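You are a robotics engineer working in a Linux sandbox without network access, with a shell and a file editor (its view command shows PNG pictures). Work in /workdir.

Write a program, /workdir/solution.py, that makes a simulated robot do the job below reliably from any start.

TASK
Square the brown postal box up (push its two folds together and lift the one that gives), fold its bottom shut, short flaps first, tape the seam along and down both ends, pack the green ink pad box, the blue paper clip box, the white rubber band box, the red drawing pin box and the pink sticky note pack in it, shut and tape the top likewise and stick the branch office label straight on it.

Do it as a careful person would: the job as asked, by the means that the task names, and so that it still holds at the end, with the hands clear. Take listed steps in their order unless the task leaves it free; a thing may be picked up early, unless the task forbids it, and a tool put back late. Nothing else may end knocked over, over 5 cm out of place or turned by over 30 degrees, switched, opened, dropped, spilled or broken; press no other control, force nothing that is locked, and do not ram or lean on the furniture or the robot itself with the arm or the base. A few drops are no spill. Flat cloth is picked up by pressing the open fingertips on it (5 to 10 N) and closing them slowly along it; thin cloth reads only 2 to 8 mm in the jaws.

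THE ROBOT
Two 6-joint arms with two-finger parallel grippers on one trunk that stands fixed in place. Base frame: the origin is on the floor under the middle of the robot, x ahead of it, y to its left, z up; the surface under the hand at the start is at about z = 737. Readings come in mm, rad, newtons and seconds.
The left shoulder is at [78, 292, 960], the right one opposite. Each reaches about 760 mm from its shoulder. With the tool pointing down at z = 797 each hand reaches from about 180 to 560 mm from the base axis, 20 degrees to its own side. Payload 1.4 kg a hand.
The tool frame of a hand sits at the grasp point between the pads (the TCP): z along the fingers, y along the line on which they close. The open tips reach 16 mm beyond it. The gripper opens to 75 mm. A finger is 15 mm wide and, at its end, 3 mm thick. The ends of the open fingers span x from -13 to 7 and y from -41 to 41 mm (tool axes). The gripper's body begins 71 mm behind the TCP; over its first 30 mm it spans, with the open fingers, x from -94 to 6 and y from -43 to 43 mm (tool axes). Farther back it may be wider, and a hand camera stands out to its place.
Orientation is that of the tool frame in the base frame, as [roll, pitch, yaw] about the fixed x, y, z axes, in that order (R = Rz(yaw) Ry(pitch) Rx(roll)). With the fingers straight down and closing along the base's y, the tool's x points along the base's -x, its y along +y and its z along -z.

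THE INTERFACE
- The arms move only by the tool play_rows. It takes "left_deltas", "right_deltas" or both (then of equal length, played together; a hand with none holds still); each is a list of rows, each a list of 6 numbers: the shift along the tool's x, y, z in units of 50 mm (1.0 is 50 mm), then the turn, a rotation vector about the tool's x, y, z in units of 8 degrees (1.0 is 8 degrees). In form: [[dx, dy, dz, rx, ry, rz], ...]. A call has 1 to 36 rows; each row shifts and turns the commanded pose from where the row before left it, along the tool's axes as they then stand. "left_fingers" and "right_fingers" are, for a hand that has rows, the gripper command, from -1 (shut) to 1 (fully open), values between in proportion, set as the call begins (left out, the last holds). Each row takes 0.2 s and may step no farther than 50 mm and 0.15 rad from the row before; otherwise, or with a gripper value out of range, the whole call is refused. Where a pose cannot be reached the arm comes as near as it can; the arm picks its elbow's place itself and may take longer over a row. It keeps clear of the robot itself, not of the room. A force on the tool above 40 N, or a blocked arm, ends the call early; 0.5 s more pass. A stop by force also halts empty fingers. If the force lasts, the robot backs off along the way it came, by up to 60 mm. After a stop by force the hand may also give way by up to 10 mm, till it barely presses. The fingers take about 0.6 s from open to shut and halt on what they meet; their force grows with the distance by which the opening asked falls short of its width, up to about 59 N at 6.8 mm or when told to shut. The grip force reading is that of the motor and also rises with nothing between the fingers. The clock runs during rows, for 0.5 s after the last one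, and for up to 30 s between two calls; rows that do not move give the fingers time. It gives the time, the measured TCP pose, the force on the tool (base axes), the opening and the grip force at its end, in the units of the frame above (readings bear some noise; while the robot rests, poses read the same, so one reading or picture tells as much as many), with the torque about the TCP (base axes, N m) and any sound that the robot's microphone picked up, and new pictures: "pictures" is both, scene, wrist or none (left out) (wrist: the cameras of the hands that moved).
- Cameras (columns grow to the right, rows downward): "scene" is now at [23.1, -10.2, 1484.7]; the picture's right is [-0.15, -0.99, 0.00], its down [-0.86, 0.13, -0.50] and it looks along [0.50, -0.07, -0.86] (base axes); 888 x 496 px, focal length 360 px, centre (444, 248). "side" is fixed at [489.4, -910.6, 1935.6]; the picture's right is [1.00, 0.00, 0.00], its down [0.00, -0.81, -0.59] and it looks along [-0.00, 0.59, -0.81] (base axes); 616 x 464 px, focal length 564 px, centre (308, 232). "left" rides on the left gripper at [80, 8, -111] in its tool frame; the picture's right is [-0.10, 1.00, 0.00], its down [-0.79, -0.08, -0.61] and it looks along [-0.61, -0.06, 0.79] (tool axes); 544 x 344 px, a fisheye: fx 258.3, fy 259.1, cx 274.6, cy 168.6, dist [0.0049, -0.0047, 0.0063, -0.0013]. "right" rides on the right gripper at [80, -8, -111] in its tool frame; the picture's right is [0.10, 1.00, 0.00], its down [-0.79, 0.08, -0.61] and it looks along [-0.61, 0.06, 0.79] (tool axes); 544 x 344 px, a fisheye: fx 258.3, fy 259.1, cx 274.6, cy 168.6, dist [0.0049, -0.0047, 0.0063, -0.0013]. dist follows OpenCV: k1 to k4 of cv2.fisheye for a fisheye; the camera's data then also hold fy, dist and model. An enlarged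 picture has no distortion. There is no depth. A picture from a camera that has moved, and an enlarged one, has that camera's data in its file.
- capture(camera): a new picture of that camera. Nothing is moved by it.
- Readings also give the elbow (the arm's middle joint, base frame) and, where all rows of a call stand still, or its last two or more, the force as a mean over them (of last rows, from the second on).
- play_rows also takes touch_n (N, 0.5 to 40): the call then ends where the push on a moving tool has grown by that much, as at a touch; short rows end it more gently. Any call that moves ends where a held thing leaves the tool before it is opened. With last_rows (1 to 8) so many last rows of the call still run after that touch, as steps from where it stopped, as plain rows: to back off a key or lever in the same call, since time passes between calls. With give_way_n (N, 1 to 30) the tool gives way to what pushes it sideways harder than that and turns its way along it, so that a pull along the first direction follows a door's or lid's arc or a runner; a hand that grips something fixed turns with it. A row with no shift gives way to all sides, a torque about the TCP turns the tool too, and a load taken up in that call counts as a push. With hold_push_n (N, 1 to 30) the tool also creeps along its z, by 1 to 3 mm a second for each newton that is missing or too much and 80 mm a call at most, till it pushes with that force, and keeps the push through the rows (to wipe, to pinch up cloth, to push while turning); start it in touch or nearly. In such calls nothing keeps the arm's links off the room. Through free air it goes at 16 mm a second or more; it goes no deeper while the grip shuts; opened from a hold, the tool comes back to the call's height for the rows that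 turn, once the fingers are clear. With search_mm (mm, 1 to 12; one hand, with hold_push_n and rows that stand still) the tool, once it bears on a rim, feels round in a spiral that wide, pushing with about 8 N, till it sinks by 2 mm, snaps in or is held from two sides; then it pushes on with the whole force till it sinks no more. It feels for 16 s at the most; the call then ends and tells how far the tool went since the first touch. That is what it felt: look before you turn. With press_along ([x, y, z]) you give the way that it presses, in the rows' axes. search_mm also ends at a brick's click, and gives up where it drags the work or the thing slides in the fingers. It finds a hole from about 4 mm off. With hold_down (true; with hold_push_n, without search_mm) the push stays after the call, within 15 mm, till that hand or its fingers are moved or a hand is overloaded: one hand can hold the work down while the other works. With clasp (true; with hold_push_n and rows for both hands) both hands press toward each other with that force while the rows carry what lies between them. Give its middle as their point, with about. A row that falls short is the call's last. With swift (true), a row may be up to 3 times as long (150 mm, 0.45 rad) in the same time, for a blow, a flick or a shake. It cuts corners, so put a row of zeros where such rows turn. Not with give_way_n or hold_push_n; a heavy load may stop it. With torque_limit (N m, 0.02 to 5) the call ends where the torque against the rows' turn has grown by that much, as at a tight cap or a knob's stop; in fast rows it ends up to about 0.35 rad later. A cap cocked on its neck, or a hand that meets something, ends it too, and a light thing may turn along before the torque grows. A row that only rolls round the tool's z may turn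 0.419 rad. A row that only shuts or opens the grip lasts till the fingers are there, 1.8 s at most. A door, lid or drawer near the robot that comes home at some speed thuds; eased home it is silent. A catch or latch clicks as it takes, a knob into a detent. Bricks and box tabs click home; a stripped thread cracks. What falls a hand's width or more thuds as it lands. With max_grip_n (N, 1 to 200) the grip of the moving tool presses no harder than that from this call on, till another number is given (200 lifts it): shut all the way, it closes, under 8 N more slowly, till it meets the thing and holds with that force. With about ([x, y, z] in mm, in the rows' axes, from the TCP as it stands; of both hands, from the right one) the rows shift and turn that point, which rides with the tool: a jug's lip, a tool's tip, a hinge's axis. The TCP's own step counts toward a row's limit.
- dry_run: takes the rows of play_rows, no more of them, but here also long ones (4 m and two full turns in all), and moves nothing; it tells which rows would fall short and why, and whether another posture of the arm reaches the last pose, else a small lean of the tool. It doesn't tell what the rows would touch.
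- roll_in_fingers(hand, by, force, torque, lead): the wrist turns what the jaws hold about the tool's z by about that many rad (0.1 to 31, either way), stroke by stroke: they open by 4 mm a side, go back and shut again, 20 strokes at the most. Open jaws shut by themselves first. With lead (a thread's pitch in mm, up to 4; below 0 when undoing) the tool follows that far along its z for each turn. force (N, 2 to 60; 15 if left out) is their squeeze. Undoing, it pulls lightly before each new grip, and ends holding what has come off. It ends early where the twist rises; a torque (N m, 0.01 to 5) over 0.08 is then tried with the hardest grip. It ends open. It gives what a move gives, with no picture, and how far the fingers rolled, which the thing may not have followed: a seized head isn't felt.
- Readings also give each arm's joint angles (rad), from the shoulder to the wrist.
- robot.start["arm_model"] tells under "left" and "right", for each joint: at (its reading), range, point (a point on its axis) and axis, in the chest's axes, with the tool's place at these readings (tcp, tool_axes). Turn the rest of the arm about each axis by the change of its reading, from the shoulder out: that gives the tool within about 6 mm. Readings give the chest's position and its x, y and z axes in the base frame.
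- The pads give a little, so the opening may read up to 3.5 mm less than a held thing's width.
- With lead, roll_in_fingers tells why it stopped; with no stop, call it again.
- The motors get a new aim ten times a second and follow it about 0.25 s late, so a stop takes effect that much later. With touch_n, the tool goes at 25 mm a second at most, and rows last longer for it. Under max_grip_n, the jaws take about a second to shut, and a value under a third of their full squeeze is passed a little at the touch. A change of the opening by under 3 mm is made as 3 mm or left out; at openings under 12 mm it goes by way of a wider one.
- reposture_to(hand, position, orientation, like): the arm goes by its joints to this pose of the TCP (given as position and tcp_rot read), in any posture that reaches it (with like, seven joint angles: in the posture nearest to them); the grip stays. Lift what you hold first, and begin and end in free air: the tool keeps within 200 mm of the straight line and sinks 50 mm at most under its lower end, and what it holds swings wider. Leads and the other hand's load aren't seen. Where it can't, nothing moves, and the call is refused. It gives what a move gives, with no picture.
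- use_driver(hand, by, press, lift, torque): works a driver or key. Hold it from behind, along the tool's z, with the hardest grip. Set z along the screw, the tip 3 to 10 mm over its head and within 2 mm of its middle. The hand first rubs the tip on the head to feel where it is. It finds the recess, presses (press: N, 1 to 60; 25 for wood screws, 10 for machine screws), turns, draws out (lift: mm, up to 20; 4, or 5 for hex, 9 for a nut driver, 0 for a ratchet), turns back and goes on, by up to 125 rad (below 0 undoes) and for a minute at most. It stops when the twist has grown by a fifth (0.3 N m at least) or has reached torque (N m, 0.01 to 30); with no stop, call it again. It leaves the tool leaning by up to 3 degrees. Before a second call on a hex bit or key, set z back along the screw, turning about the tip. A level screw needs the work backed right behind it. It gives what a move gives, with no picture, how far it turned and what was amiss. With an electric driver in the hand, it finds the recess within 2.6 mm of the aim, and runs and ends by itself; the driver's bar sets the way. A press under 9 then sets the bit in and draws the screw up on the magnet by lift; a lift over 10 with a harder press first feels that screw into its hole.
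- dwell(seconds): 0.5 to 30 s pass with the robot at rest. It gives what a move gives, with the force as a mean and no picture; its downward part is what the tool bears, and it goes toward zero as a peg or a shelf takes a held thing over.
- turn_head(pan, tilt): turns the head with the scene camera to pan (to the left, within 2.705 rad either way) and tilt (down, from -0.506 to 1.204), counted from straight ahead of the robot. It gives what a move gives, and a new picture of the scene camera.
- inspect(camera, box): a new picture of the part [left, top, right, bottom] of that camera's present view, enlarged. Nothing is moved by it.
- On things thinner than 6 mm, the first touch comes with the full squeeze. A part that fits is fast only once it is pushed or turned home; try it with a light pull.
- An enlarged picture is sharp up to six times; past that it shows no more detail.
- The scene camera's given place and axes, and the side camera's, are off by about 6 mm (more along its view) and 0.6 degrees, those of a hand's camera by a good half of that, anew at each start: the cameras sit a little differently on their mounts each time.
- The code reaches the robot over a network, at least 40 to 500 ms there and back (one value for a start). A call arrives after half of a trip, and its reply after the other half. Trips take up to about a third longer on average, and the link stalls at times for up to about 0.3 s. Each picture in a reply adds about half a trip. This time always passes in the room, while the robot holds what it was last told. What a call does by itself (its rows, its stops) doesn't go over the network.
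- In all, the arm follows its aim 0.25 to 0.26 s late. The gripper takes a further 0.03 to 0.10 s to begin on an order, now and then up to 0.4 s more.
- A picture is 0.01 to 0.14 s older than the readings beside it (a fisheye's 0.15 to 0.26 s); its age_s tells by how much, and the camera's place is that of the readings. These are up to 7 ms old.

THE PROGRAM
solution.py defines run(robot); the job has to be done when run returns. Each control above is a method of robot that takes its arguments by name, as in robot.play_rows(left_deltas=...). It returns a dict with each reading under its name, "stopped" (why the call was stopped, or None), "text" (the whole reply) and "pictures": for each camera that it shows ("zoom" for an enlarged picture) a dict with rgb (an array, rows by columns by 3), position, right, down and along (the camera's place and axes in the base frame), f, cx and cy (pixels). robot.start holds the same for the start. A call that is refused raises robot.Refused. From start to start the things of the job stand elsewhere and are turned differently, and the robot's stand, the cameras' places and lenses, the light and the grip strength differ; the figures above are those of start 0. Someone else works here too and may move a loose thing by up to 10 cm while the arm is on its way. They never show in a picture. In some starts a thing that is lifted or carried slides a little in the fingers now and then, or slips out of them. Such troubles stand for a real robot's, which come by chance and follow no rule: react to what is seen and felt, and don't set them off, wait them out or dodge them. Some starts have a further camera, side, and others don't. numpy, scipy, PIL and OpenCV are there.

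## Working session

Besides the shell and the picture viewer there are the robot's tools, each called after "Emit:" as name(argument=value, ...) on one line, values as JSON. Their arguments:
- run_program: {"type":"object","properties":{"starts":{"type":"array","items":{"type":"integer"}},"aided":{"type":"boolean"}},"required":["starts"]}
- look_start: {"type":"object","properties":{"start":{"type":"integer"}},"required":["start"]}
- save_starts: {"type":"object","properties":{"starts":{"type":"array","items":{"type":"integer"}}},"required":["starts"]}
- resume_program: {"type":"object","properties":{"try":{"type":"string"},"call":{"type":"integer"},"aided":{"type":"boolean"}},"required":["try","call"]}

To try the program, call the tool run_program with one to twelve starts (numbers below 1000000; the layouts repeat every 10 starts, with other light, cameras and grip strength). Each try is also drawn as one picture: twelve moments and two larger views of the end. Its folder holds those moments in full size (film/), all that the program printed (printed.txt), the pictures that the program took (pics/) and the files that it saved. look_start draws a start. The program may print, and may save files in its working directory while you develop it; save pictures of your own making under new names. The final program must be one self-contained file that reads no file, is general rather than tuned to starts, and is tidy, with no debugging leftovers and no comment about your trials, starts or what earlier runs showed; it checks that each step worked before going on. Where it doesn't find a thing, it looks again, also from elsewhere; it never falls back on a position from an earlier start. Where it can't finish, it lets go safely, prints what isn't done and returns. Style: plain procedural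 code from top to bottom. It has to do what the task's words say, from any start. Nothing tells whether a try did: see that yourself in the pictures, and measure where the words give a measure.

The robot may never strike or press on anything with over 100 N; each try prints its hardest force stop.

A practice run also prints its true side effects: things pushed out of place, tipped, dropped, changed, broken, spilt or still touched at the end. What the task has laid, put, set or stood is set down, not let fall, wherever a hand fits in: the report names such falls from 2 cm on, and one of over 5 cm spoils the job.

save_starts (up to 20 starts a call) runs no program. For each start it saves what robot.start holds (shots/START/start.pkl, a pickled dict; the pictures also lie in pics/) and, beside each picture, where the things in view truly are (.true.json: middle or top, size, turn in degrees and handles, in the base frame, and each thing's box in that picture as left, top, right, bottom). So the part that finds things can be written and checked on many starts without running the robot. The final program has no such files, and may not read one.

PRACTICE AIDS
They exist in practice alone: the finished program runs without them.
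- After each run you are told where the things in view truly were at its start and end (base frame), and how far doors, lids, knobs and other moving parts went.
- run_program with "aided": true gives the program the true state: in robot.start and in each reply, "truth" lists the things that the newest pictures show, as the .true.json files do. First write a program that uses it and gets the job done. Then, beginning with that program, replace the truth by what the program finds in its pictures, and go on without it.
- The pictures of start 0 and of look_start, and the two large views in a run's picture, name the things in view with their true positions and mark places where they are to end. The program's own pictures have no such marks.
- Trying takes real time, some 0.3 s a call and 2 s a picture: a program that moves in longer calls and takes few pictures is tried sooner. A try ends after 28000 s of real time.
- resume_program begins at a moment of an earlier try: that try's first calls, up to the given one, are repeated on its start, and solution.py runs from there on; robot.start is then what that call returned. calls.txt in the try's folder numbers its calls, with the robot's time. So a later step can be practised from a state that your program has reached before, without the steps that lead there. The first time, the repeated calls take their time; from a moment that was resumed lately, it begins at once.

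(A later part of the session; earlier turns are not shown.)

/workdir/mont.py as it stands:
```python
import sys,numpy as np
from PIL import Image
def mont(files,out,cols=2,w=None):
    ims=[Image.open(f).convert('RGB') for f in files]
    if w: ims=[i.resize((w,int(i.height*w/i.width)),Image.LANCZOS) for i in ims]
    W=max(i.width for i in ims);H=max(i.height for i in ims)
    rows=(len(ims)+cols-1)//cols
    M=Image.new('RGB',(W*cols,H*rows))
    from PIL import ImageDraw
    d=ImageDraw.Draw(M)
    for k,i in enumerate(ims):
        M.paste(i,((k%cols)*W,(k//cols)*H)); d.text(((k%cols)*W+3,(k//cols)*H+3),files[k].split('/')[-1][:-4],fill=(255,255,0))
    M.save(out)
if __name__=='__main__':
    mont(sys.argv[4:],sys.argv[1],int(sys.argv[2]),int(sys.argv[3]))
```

```bash
cd /workdir && cat src/30_plan.py src/64_fold.py
```

```text
# ---------------------------------------------------------------- keeping clear of things

Solid = namedtuple("Solid", "centre R half")
# Balls (x, y, z, radius) that cover the gripper's body and camera, and one finger from its pad outward.
HAND_BALLS = np.array([(x, y, -86, 27) for x in (-16, -72) for y in (-21, 21)]
                      + [(-44, 0, -122, 34), (10, 0, -126, 15), (38, 0, -126, 15), (64, 0, -126, 15), (89, 0, -123, 24)], float)
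FINGER_BALLS = np.array([(3, 2, 12, 4.5), (-9, 2, 12, 4.5), (-2, 4, -8, 9), (-22, 4, -8, 8), (-4, 6, -32, 11), (-24, 6, -32, 11),
                         (-44, 5, -32, 9), (-6, 8, -58, 13), (-36, 8, -58, 13), (-68, 6, -58, 11)])


def cover(hand, q, gaps=None, load=None):
    """Balls that cover the arm, from its foot out to its load: their centres for each row of q, and their radii."""
    poses, load = posture(hand, q), load or S.arm[hand].load
    line = poses.pivots - 190 * Z * (np.arange(6) == 0)[:, None]
    centres, radii = [], []
    for joint, (count, radius) in enumerate(((3, 52), (4, 48), (5, 40), (2, 36))):
        along = np.arange(1, count + 1)[:, None] / count
        centres.append(line[:, joint, None] * (1 - along) + line[:, joint + 1, None] * along)
        radii += [radius] * count
    half_gaps = np.array([S.arm[hand].gap if gap is None else gap for gap in gaps or [None]])[:, None, None] / 2
    for balls, side in [(HAND_BALLS, 0), (FINGER_BALLS, 1), (FINGER_BALLS * vec(1, -1, 1, 1), -1)] + ([(load.balls, 0)] if load else []):
        centres.append(poses.p[:, None] + (balls[:, :3] + side * half_gaps * Y) @ poses.R.transpose(0, 2, 1))
        radii += list(balls[:, 3])
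    return np.concatenate(centres, 1), np.array(radii)


def distance(solid, points):
    beyond = abs((points - solid.centre) @ solid.R) - solid.half
    return norm(np.maximum(beyond, 0)) + np.minimum(np.maximum(np.maximum(beyond[..., 0], beyond[..., 1]), beyond[..., 2]), 0)


def room_round(points, ignored, radii=0):
    """The least room between balls and the things in the room."""
    centre, R, half = map(np.array, zip(*[solid for name in S.solids if name not in ignored for solid in S.solids[name]]))
    gaps = distance(Solid(centre[:, None], R, half[:, None]), points.reshape(-1, 3)).min(0)
    return (gaps.reshape(points.shape[:-1]) - radii).min(-1)


def between(a, a_radii, b, b_radii):
    """The room between two sets of balls, row by row."""
    squares = dot(a, a)[:, :, None] + dot(b, b)[:, None] - 2 * a @ b.transpose(0, 2, 1)
    return (np.sqrt(abs(squares)) - a_radii[:, None] - b_radii).min((1, 2))


def clearance(covers, touching=(), moving=HANDS):
    """The least room around the moving arms for each row of their covers."""
    room = [between(*covers["left"], *covers["right"])] if len(covers) == 2 else []
    for centres, radii in [covers[hand] for hand in covers if hand in moving]:
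        room.append(between(centres[:, :10], radii[:10], centres[:, 14:], radii[14:]))
        centres, radii = centres[:, 4:], radii[4:]
        room.append(room_round(centres, touching, radii))
        room.append((centres[..., 2] - radii - S.table)[:, radii > (9 if "table" in touching else 0)].min(1))
    return np.min(np.broadcast_arrays(*room), 0)


# Lists of aims by hand, and how easily the arms follow them: the least of their spare range (degrees) and room (mm).
Plan = namedtuple("Plan", "ease paths choice", defaults=(None,))


def rate(paths, touching=(), choice=None, load=None):
    """The plan for these paths; load is what the right hand will carry by then."""
    covers, spare = {}, np.inf
    for hand, aims in paths.items():
        q, margin = joints_for(hand, aims)
        if margin.min() < -15:
            return Plan(margin.min(), paths, choice)
        asked = q + SOFTNESS * torques(posture(hand, q), np.array([aim.p for aim in aims]), np.array([aim.force for aim in aims]))
        spare = min(spare, margin.min(), (asked - JOINT_MIN).min() + 4, (JOINT_MAX - asked).min() + 4)
        covers[hand] = cover(hand, q, [aim.gap for aim in aims], load if hand == "right" else None)
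    return Plan(min(spare, clearance(covers, touching).min()), paths, choice)


def easiest(plans, enough=10):
    """The first of the plans that is easy enough, else the easiest one."""
    best = Plan(-np.inf, {})
    for plan in plans:
        best = plan if plan.ease > best.ease else best
        if best.ease >= enough:
            break
    return best


def both(plan_for):
    """One plan out of those for either hand."""
    left, right = map(plan_for, HANDS)
    return Plan(min(left.ease, right.ease), {**left.paths, **right.paths}, right.choice)


def feasible(plan):
    print("   ease", repr(plan.ease) if hasattr(plan.ease, "why") else "%.0f" % plan.ease) if plan.ease < 5 else None  # DEV
    if plan.ease < -4:
        raise Failed("the arms have no room or reach for the next move")
    return plan


def part(paths, first, end=None):
    return {hand: aims[first:end] for hand, aims in paths.items()}


def starts(paths):
    return {hand: aims[0] for hand, aims in paths.items()}


def by_preference(*ranges):
    """All combinations of the values, those with early values first."""
    picks = sorted(itertools.product(*[range(len(values)) for values in ranges]), key=lambda pick: sum(i * i for i in pick))
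    return [tuple(values[i] for values, i in zip(ranges, pick)) for pick in picks]


PACE = vec(4.5, 5, 6, 7, 7, 8)  # how far each joint goes in one row of a free move


def free_way(goals, pace):
    """The hands' aims, row by row, on their way through free air to their goals, round whatever is in the way."""
    start = np.array([S.arm[hand].q for hand in HANDS])
    end = np.array([joints_for(hand, [goals[hand]])[0][0] if hand in goals else S.arm[hand].q for hand in HANDS])
    moving = np.array([[hand in goals] for hand in HANDS])

    def rows_of(stops):
        legs = [np.linspace(a, b, int(np.ceil((abs(b - a) / PACE).max() / pace)) + 1)[1:] for a, b in zip(stops, stops[1:])]
        return np.concatenate([[stops[0]]] + legs)

    def shortfall(rows):
        rows = np.insert(rows, np.arange(1, len(rows)), (rows[1:] + rows[:-1]) / 2, 0)
        room = clearance({hand: cover(hand, rows[:, i], [goals.get(hand, S.arm[hand].aim).gap]) for i, hand in enumerate(HANDS)}, moving=goals)
        ramp = 2.0 * np.arange(len(rows)) - 2
        return (np.minimum(22, np.minimum(room[0] + ramp, room[-1] + ramp[::-1])) - room).max()

    random = np.random.default_rng(0)
    routes = [[start, end]]
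    for spread in np.linspace(3, 35, 500):
        shares = np.sort(random.uniform(-0.2, 1.2, (2, 2, 1)), 0).clip(0, 1)[:random.integers(1, 3)]
        detours = start + (end - start) * shares + moving * spread * (random.normal(size=(len(shares), 2, 6)) * 0.6 - vec(0, 0.7, 0.3, 0, 0, 0))
        routes.append([start, *np.where(moving, np.clip(detours, JOINT_MIN + 8, JOINT_MAX - 8), start), end])
    best, least = None, np.inf
    for rows in sorted(map(rows_of, routes), key=len):
        value = shortfall(rows)
        if value < least:
            best, least = rows, value
        if value <= 0:
            break
    if least > 15:
        raise Failed("there is no free way for the arms")
    poses = {hand: posture(hand, best[1:-1, HANDS.index(hand)]) for hand in goals}
    return {hand: [Aim(p, R, at=NIL) for p, R in zip(poses[hand].p, poses[hand].R)] + [goals[hand]] for hand in goals}


def travel(goals, rest=1, pace=1.0, **options):
    """Take the hands through free air to their goals."""
    for attempts_left in (2, 1, 0):
        try:
            return play({hand: aims + aims[-1:] * rest for hand, aims in free_way(goals, pace).items()}, **options)
        except Strayed:
            if not attempts_left:
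                raise
# ---------------------------------------------------------------- folding the flaps
# Aims are in the box's frame, from the middle of its walls. A flap's angle is 0 when it stands and 90 when it is shut.

FORKING = ((90, 50, 15, 28), (92, 25, 22, 18), (97, 25, 42, 16), (97, 20, 62, 14), (97, 8, 62, 14))


def forking(hand, lean, short, gap=75, roll=15, depth=30):
    """Jaws astride the far flap and rolled with it; the inner fingertip bears on the short flap, depth from the far wall."""
    inward = SIDE[hand] * Y
    outside = sin(short) * Z - cos(short) * inward
    point = vec(76.7 - depth, 0, 41.5) - 111.7 * inward + np.interp(short, (20, 90), (60, 42)) * (cos(short) * Z + sin(short) * inward)
    tool = axes(cos(lean) * (sin(roll) * X - cos(roll) * Z) + sin(lean) * inward, -inward)
    return Aim(point + 5 * outside, tool, -outside * np.interp(short, (-5, 15, 90), (0, 5, 7)), vec(0, SIDE[hand] * (gap / 2 + 2), 16), gap)


def pinching(hand, lean, roll, radius, along, gap, press=0):
    """Jaws round the far flap from its end."""
    inward, down = SIDE[hand] * Y, sin(roll) * X - cos(roll) * Z
    return Aim(vec(76.7, 0, 45.5) - along * inward - radius * down, axes(cos(lean) * down + sin(lean) * inward, down), -press * Z, TIP, gap)


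def on_flap(side, angle, radius, along):
    """A point just outside the near (side -1) or far (side 1) long flap."""
    return vec(side * (76.7 - radius * sin(angle) + 6 * cos(angle)), along, 45.5 + radius * cos(angle) + 6 * sin(angle))


def closing_near(angle, heading, dip):
    slope, force = np.interp(angle, (10, 80, 90), (0, 70, 90)), np.interp(angle, (-10, 0, 10, 50, 90), (0, 5, 8, 8, 14))
    point = on_flap(-1, angle, np.interp(angle, (30, 90), (65, 50)), np.interp(angle, (40, 90), (50, 0)))
    return Aim(point, pointing(heading, dip), force * (cos(slope) * X - sin(slope) * Z), TIP, 0)


def closing_far(angle, heading, dip):
    slope, force = np.interp(angle, (30, 90), (35, 90)), np.interp(angle, (25, 60, 85, 90), (0, 7, 10, 15))
    point = on_flap(1, angle, np.interp(angle, (30, 90), (62, 42)), 85)
    return Aim(point, pointing(heading, dip), -force * (cos(slope) * X + sin(slope) * Z), vec(0, 39, 16), 75)


def plan_on(box, hand, paths, touching=("box",)):
    """The easiest of one hand's paths, given from the middle of the box's walls."""
    return easiest(rate(paths_on(box.place + vec(0, 0, middle(box), 0), {hand: aims}), touching) for aims in paths)


def plan_creasing(box, pusher="right"):
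    def path(hand, lean):
        if hand == pusher:
            aims = [forking(hand, lean, short, 40, 0, 142) for short in (-35, -5, 15, 35, 55, 75, 97)]
            back = [shifted(aim, 12 * Z) for aim in aims[4::-2]]
            return aims[:2] + [pushing(aim, aim.force + 2.5 * SIDE[hand] * Y) for aim in aims[2:]] + back
        grip = shifted(pinching(hand, lean - 4, 0, 48, 40, 44), -153 * X)
        return [shifted(grip, 55 * Z), grip] + [opened(grip, 0)] * 8
    squared = moved(box, np.r_[spot_on(box.place, 75 * (X - level(90 - box.angles[0]) * (1, -1, 0))), box.place[3]])
    return both(lambda hand: plan_on(squared, hand, (path(hand, lean) for lean in (64, 58, 53))))


def plan_short_flaps(box):
    def path(hand, lean):
        aims = [shifted(forking(hand, lean, short), 8 * Z) for short in (-26, 15)] + [forking(hand, lean, short) for short in (55, 75, 90)]
        return aims + [forking(hand, lean, *stage) for stage in FORKING]
    return both(lambda hand: plan_on(box, hand, (path(hand, lean) for lean in (64, 58, 53))))


def plan_holding(box):
    """The left hand pinches the far flap where it has rolled it to, and later draws off its end."""
    def path(lean):
        letting_go = ((50, 28, 88), (38, 30, 95), (32, 32, 115), (32, 35, 145))
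        return [pinching("left", lean, 60, 28, 86, gap, 4) for gap in (11, 0)] + [pinching("left", lean, *stage, 26) for stage in letting_go]
    return plan_on(box, "left", map(path, (80, 72, 64, 58)))


def plan_near_flap(box):
    styles = by_preference((50, 35, 65), (40, 30, 50))
    return plan_on(box, "right", ([closing_near(angle, *style) for angle in (-25, -10, 0, 10, 30, 50, 70, 80, 90)] for style in styles))


def plan_far_flap(box):
    def path(heading, dip):
        aims = [closing_far(angle, heading, dip) for angle in (10, 25, 45, 60, 75, 85, 90)]
        return [shifted(aims[0], 25 * Z)] + aims
    return plan_on(box, "left", (path(*style) for style in by_preference((-70, -60, -85), (40, 30, 48))))


FOLDING = (plan_short_flaps, plan_holding, plan_creasing, lambda box: plan_creasing(box, "left"), plan_near_flap, plan_far_flap)


def resisting(aim, pushes):
    """An aim held against the level part of the other hand's pushes."""
    return [pushing(aim, aim.force - push.force * (X + Y)) for push in pushes]


def astray(*hands):
    """How far the hands are from their aims at the most."""
    return max(norm(feel(hand).p - S.arm[hand].aim.p) for hand in hands)


def crease_short_flap(pusher, holder):
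    """Fold one short flap while the other hand holds the near long flap; the two fingertips also press the box square."""
    leeway = vec(15, 8, 8, 50, 50)
    bring_box(azimuth(S.home), *FOLDING, enough=5 if pusher == "right" else -1)
    paths = approach(lambda: plan_creasing(S.box, pusher), leeway)
    move({holder: paths[holder][1:2]}, mm=14)
    fingers(holder, 0, rows=5, max_grip_n=35)
    way_back = paths[pusher][7:]
    for push in (paths[pusher][1:3], paths[pusher][3:4], paths[pusher][4:5], paths[pusher][5:7]):
        if astray(pusher) > 22 or not 1 < gap(holder) < 9:
            way_back = way_back[-1:]
            break
        move({pusher: push, holder: resisting(paths[holder][2], push)}, mm=7, rest=2)
    trace("push")  # DEV
    move({pusher: way_back}, mm=14)
    fingers(holder, 44)
    move({holder: paths[holder][:1]})
    note_box(angles=vec(88, 0, 0, 45, 45 * (pusher == "left")))
    look_at_box(leeway)
    if S.box.angles[3 + (pusher == "left")] < 28:
        raise Failed("the short flap did not fold")


def fold_flaps():
    """Fold the short flaps flat, bring the far flap over them to hold them, then crease both long flaps shut."""
    bring_box(azimuth(S.home), *FOLDING, enough=-1)
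    paths = approach(lambda: plan_short_flaps(S.box), (8, 8, 8, 25, 25))
    place = S.box.place + vec(0, 0, middle(S.box), 0)
    move(part(paths, 1, 5), mm=9, rest=2)
    trace("short")  # DEV
    if astray(*HANDS) > 20:
        move({hand: aims[1::-1] for hand, aims in paths.items()})
        raise Failed("the short flaps did not go flat")
    move(part(paths, 5), mm=5, deg=5)
    trace("rolled")  # DEV
    note_box(angles=vec(90, 0, 60, 90, 90))
    # The left hand keeps hold of the far flap, so that the box stays put while the right one pushes the near flap.
    lean = np.degrees(np.arcsin(S.arm["right"].aim.R[:, 2] @ level(place[3] + 90)))
    holding = plan_holding(S.box).paths
    move(part(holding, 0, 2), mm=5, deg=3, rest=2)
    move(paths_on(place, {"right": [pinching("right", lean, 59, 20, along, 17) for along in (72, 145)]}), mm=18)
    trace("out")  # DEV
    near = feasible(plan_near_flap(S.box)).paths["right"]
    travel({"right": near[0]}, rest=0)
    move({"right": near, "left": resisting(S.arm["left"].aim, near)}, mm=7)
    trace("near")  # DEV
    move(part(holding, 2), mm=18)
    note_box(angles=vec(90, 90, 30, 90, 90))
    trace("left out")  # DEV
    far = feasible(plan_far_flap(S.box)).paths["left"]
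    travel({"left": far[0]}, rest=0)
    move({"left": far, "right": resisting(near[-1], far)}, mm=7)
    trace("far")  # DEV
    shut = all(abs(feel(hand).p[2] - S.arm[hand].aim.p[2]) < 10 for hand in HANDS)
    move({hand: [shifted(S.arm[hand].aim, rise * Z) for rise in (0, 75)] for hand in HANDS}, mm=10)
    note_box(angles=vec(90, 52, 52, 90, 90))
    trace("free")  # DEV
    look_at_box(vec(5, 50, 50, 0, 0))
    if not shut or min(S.box.angles[1:3]) < 30:
        raise Failed("the long flaps did not go down")
```

```bash
cd /workdir/runs/079_start0 && sed -n '/== 1 /,/== 7/p' out.txt | cut -c1-170 | sed 's/  */ /g'; ls *.png | tr '\n' ' '
```

```text
== 1 square_up call 14 t 47.2
 box [431 19 -8 2 0 0 0 0] moved [0 0 0] q 0.21 16 true [-2.1 -5.8 0.6] yaw-0.7 w=2
 box [430 19 -9 2 0 0 0 0] moved [0 0 0] q 0.24 18 true [-1.7 -5.4 0.6] yaw-0.3 w=2
 rise [ 0.3 -0.3]
 offset 0.7 span 354.8 [ 0.2 20.3 8.7] [-0.8 5. 0.7]
 box [439 40 -10 3 0 0 0 0] moved [ 8 21 -2] q 0.26 31 true [-1.7 -6.2 0.5] yaw-0.5 w=2
 box [439 39 -11 3 0 0 0 0] moved [ 0 -1 0] q 0.23 33 true [-1.5 -5.3 0.5] yaw-0.1 w=2
 rise [ 0.5 -0.4]
 offset -0.8 span 365.6 [-2.5 8.6 1.2] [1.2 3.5 0.6]
 height 103.5 diagonal 344.5 span 342.6 [ 6.6 17.8 18.3] [ 2.2 12.8 -6.6]
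44 35 [ 1. -0. 1.] yaw-0.3 w=45 | l[ 2 2 -1]F[ -3 -15 -2] r[ 7 18 18]F[ 2 13 -7]
46 80 [-1.5 -7.2 3.5] yaw+0.3 w=86 | l[-2 -2 -6]F[-2 -5 2] r[ 2 10 6]F[ 0 3 -7]
48 98 [ -4.2 -76.5 2.9] yaw+2.9 w=98 | l[-10 5 -7]F[ 0 -5 -2] r[4 5 5]F[-1 1 -8]
50 alone [-4.2 2.1 0.5] yaw+2.8 w=97 | r[2 5 5]F[-1 1 -8]
52 over [4.5 9. 0.1] yaw+2.9 w=135 | r[-3 -9 6]F[ 2 6 -19]
 box [439 -15 -7 82 0 0 0 0] moved [13 20 3] q 0.27 55 true [-3.3 -6.2 0.4] yaw-0.4 w=82
== 2 stand_up call 54 t 148.9
 box [438 -16 -7 82 0 0 0 0] moved [-1 -1 0] q 0.31 57 true [-2.7 -5.6 0.3] yaw-0.3 w=82
61 raised [-13.3 -37.3 45.1] yaw-5.1 w=78 | r[6 2 4]F[-1 -1 -2]
 box [420 -62 -11 77 0 0 0 0] moved [ 5 -4 -1] q 0.32 65 true [-1.1 10.4 0.3] yaw-0.5 w=78
== 3 crease_short_flap call 64 t 178.4
 box [419 -62 -11 77 0 0 0 0] moved [-1 0 0] q 0.33 67 true [-0.3 10.3 0.4] yaw-0.4 w=78
74 push [-2.7 8.1 0.4] yaw-1.7 w=88 rb=86 | l[-2 -1 -3]F[0 0 1] r[ 7 2 12]F[ 1 3 -10]
 box [422 -51 -12 87 2 -1 45 0] moved [ 2 11 -1] q 0.31 79 true [-2.8 -2.3 0.4] yaw-0.6 w=87 rb=45
== 4 crease_short_flap call 78 t 212.8
 box [422 -51 -12 87 2 -1 45 0] moved [-1 0 0] q 0.31 81 true [-2. -2. 0.3] yaw-0.6 w=87 rb=45
88 push [-6.4 3.3 0.4] yaw+1.4 w=87 lb=89 rb=44 | l[ 1 -4 10]F[ 0 -2 -9] r[-2 4 -2]F[-1 -2 2]
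 box [420 -47 -10 86 1 -3 45 46] moved [-2 4 2] q 0.33 94 true [-2.7 -0.4 0.4] yaw-0.3 w=86 lb=46 rb=44
== 5 fold_flaps call 93 t 252.8
 box [420 -47 -10 86 1 -3 45 46] moved [0 0 0] q 0.31 97 true [-2.5 -0.1 0.3] yaw-0.5 w=86 lb=46 rb=44
99 short [-2.9 -2.6 0.3] yaw-0.4 w=87 lb=115 rb=114 | l[ -8 3 -12]F[ 1 0 -4] r[ -8 -3 -14]F[ 0 -1 -3]
104 rolled [ 2.8 -1.8 -0.1] yaw-1.0 w=87 bb=59 lb=89 rb=88 | l[5 1 8]F[-1 1 -7] r[ 6 -6 9]F[ 1 1 -9]
108 out [-6.3 0. 0.3] yaw-0.3 w=87 bb=59 lb=86 rb=88 | l[ 0 -1 0]F[-2 2 -3]
112 near [8.5 6.9 0.4] yaw+4.6 w=88 bb=60 fb=23 lb=87 rb=88 | l[ 9 10 -1]F[-2 -1 -3] r[-52 -10 -47]F[ 0 -5 -5]
114 left out [32.5 2.5 0.4] yaw+19.1 w=88 bb=31 fb=8 lb=82 rb=86 | r[-68 -45 -73]F[ 0 -1 -3]
117 far [17.9 5.4 0.4] yaw+30.0 w=87 bb=90 fb=9 lb=89 rb=89 | l[ 3 -1 3]F[ -1 1 -14] r[-63 -51 -73]F[ 0 1 -3]
119 free [52.1 16.5 0.4] yaw+39.7 w=87 bb=47 fb=9 lb=85 rb=88 |
 box [468 -41 20 95 12 48 90 90] moved [48 6 30] q 0.03 121 true [52.1 16.5 0.4] yaw+39.7 w=87 bb=47 fb=9 lb=85 rb=88
 box [480 -37 29 88 73 49 90 90] moved [60 10 40] q 0.29 123 true [-6.3 0.1 0.3] yaw+0.0 w=87 bb=47 fb=9 lb=85 rb=88
Trouble with folding the bottom shut: the long flaps did not go down.
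123 in fold_flaps
124 trouble [-6.3 0.1 0.4] yaw+0.0 w=87 bb=47 fb=9 lb=85 rb=88 |
 box [479 -37 29 88 73 49 90 90] moved [-1 0 0] q 0.27 128 true [-5.2 -0.2 0.3] yaw+0.1 w=87 bb=47 fb=9 lb=85 rb=88
 box [479 -37 29 88 73 49 90 90] moved [0 0 0] q 0.24 130 true [-5.4 -0. 0.3] yaw-0.1 w=87 bb=47 fb=9 lb=85 rb=88
 span 0.9 span -3.3 span -2.8 span -1.1135 carried [-60.1 19.7 0.3] yaw-42.1 w=88 bb=46 lb=84 rb=88 | l[ 7 4 -1]F[ -3 -10 0] r[-11 10 -1]F[3 8 0]
 box [420 -51 -11 88 73 49 90 90] moved [ 0 4 -4] q 0.24 138 true [-2.4 -2.7 0.3] yaw-0.6 w=88 bb=46 fb=9 lb=84 rb=88
 box [420 -51 -11 88 73 49 90 90] moved [0 0 0] q 0.21 140 true [-2.8 -2.2 0.4] yaw-0.6 w=88 bb=46 fb=9 lb=84 rb=88
142 short [-0.9 -3.6 0.3] yaw-0.8 w=87 bb=90 fb=8 lb=90 rb=90 | l[-2 -2 8]F[ 1 0 -8] r[-1 3 7]F[ 1 0 -8]
147 rolled [14.2 -3.7 -0.7] yaw-0.8 w=87 bb=90 fb=4 lb=90 rb=90 | l[ 3 0 10]F[ 1 0 -8] r[ 4 -2 11]F[ 0 0 -8]
151 out [4.1 0.2 0.3] yaw-0.5 w=87 bb=83 fb=5 lb=89 rb=89 | l[-4 1 -3]F[ 1 0 -3]
155 near [ 13.3 -17.1 0.4] yaw+5.9 w=90 bb=88 fb=90 lb=90 rb=90 | l[-20 -1 -6]F[ 5 -4 -5] r[-2 1 3]F[ 0 0 -14]
157 left out [ 12.9 -17.2 0.4] yaw+5.8 w=90 bb=53 fb=90 lb=90 rb=90 | r[-3 2 3]F[ 0 0 -14]
160 far [ 12.5 -17.2 0.4] yaw+5.9 w=90 bb=89 fb=90 lb=90 rb=90 | l[-7 13 -4]F[ 2 -4 -19] r[ 0 -2 3]F[ 0 0 -14]
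162 free [ 21.6 -21. 0.4] yaw+2.4 w=87 bb=47 fb=52 lb=88 rb=88 |
 box [440 -74 -8 87 51 48 90 90] moved [ 20 -23 3] q 0.33 164 true [-2.5 -1.9 0.3] yaw-0.6 w=87 bb=47 fb=52 lb=88 rb=88
== 6 turn_for_taping call 163 t 425.7
 box [441 -74 -8 87 51 48 90 90] moved [ 1 -1 0] q 0.29 166 true [-3.4 -1.3 0.3] yaw-0.6 w=87 bb=47 fb=52 lb=88 rb=88
 span -0.7 span -3.9 span 1.0 span 0.8171 carried [-9.2 46.6 1.7] yaw+45.1 w=87 bb=47 fb=52 lb=88 rb=88 | l[-3 1 -4]F[ 7 -9 1] r[-3 3 -2]F[-6 7 2]
 box [441 -24 37 87 51 48 90 90] moved [0 6 3] q 0.38 175 true [-5. 1.2 0.4] yaw+0.1 w=87 bb=47 fb=52 lb=88 rb=88
 box [442 -24 37 87 51 48 90 90] moved [1 0 0] q 0.36 178 true [-5.6 1.4 0.3] yaw+0.0 w=87 bb=47 fb=52 lb=88 rb=88
 span -1.6 span -4.2 span -5.4 span -3.0183 carried [14.5 22.1 0.3] yaw+39.3 w=87 bb=47 fb=52 lb=88 rb=88 | l[-9 0 -5]F[ 0 -12 -2] r[9 0 3]F[ 0 7 -1]
 box [444 7 76 87 51 48 90 90] moved [1 0 7] q 0.34 186 true [-5.2 5. 0.3] yaw-0.3 w=87 bb=47 fb=52 lb=88 rb=88
== 7 tape_seam call 185 t 485.4
044_35.png 046_80.png 048_98.png 050_alone.png 052_over.png 061_raised.png 074_push.png 088_push.png 099_short.png 104_rolled.png 108_out.png 112_near.png 114_left_out.png 117_far.png 119_free.png 124_trouble.png 135_carried.png 142_short.png 147_rolled.png 151_out.png 155_near.png 157_left_out.png 160_far.png 162_free.png 171_carried.png 183_carried.png 207_trouble.png 217_trouble.png film.png 
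```

```bash
cd /workdir/runs && diff <(sed -n '/folding the flaps/,/taping/p' 069_start6/job.txt | head -160) <(sed -n '/folding the flaps/,/taping/p' 079_start0/job.txt| head -160) | head -40; grep -h ' near ' */out.txt | tail -22 | sed 's/  */ /g' | cut -c1-170; cd 079_start0; python3 /workdir/mont.py /workdir/v/a.png 4 330 108_out.png 112_near.png 151_out.png 155_near.png; sed -n '110,113p' calls.txt | cut -c1-300
```

```text
97a98
>     leeway = vec(15, 8, 8, 50, 50)
99c100
<     paths = approach(lambda: plan_creasing(S.box, pusher), (15, 8, 8, 50, 50))
---
>     paths = approach(lambda: plan_creasing(S.box, pusher), leeway)
102c103
<     print("   gap", gap(holder))  # DEV
---
>     way_back = paths[pusher][7:]
104,107c105,106
<         move({pusher: push, holder: resisting(paths[holder][2], push)}, mm=7, rest=2)
<         trace("push")  # DEV
<         folds = astray(pusher) < 20
<         if not folds:
---
>         if astray(pusher) > 22 or not 1 < gap(holder) < 9:
>             way_back = way_back[-1:]
109c108,110
<     move({pusher: paths[pusher][7 if folds else -1:]}, mm=14)
---
>         move({pusher: push, holder: resisting(paths[holder][2], push)}, mm=7, rest=2)
>     trace("push")  # DEV
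>     move({pusher: way_back}, mm=14)
112,114c113,116
<     if not folds:
<         raise Failed("a short flap did not fold")
<     note_box(angles=vec(88, 0, 0, 48, 48 * (pusher == "left")))
---
>     note_box(angles=vec(88, 0, 0, 45, 45 * (pusher == "left")))
>     look_at_box(leeway)
>     if S.box.angles[3 + (pusher == "left")] < 28:
>         raise Failed("the short flap did not fold")
12 near r p [476.1 -75.3 957.8] dp [-3.3 -2.2 -8.4] dq [-0.1 -0.1 1. 0.6 2. 0.5] F [-1.2, -0.2, 0.5] gap 21.8
13 near inside [413.0, 27.0, 820.0] -87.0 fbf=0 lbf=0 bw=178 lw=2 ltf=0 ftf=0
107 near l p [434.7 64.1 920.9] dp [ 1.7 1.3 -3.3] dq [-0.3 0.6 -0.6 0.5 -0.4 1.3] F [0.1, -1.2, 3.1] gap 2.8
107 near r p [350.1 -49. 928. ] dp [ 1.7 -0.6 2.9] dq [-0. -0.6 0.4 -0.6 0.3 -0.3] F [0.1, 0.8, 15.0] gap 0.0
108 near [381.7 -45. 863.3] yaw -88 w [ 0.1 0. -57.3] bb=60 fb=90 lb=90 rb=90 bt=1 ft=0 lt=1 rw=92
100 near [-73.1 65.9 8.8] yaw+64.4 TILT21 w=49 | l[-15 1 -35]F[1 0 0] r[-59 -47 -73]F[-1 -1 1]
100 near [-1.7 -6.9 2.4] yaw-1.4 w=91 bb=59 fb=90 lb=90 rb=90 | l[ 0 -1 0]F[ 1 -1 -4] r[1 3 3]F[ -1 -2 -12]
350 near [-3.5 2. 2.5] yaw+1.2 w=90 fb=90 lb=89 rb=89 bt=90 ft=58 lt=90 rt=90 | l[-2 2 -4]F[ 2 -2 -4] r[-5 9 2]F[-3 -5 -9]
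20 STOPPED stopped in row 2 (left hand): the arm was blocked (arm near the other arm); the commanded pose is now the measured one
Trouble with squaring the box up: a move fell short (stopped in row 2 (left hand): the arm was blocked (arm near the other arm); the commanded pose is now the measured on
105 near [ -8.3 -12.2 0.1] yaw-0.1 w=92 bb=59 fb=90 lb=90 rb=90 | l[-3 1 0]F[ 3 -2 -5] r[1 1 3]F[ -1 -1 -13]
112 near [8.5 6.9 0.4] yaw+4.6 w=88 bb=60 fb=23 lb=87 rb=88 | l[ 9 10 -1]F[-2 -1 -3] r[-52 -10 -47]F[ 0 -5 -5]
155 near [ 13.3 -17.1 0.4] yaw+5.9 w=90 bb=88 fb=90 lb=90 rb=90 | l[-20 -1 -6]F[ 5 -4 -5] r[-2 1 3]F[ 0 0 -14]
97 near [ 7.5 11.5 1.7] yaw+5.6 w=88 bb=60 fb=22 lb=87 rb=88 | l[ 7 8 -2]F[-1 -1 -3] r[-51 -5 -41]F[ 2 -5 -7]
140 near [40.6 -5.9 1.5] yaw+13.4 w=87 bb=89 fb=21 lb=89 rb=89 | l[-15 -4 -7]F[ 5 -2 -5] r[-45 -32 -70]F[-2 -4 -2]
193 near [-65.6 -0.9 1.6] yaw+4.7 w=87 bb=90 fb=31 lb=90 rb=90 | l[-16 3 -25]F[ 4 -2 -2] r[ 6 -4 2]F[ -2 -1 -13]
114 near [18.7 9.5 2.8] yaw+6.1 w=88 bb=60 fb=22 lb=86 rb=88 | l[7 9 0]F[-2 -1 -3] r[-54 -26 -49]F[ 2 -1 -8]
110 295.0 s play_rows
111 300.9 s play_rows
112 301.0 s inspect
113 303.9 s play_rows
```

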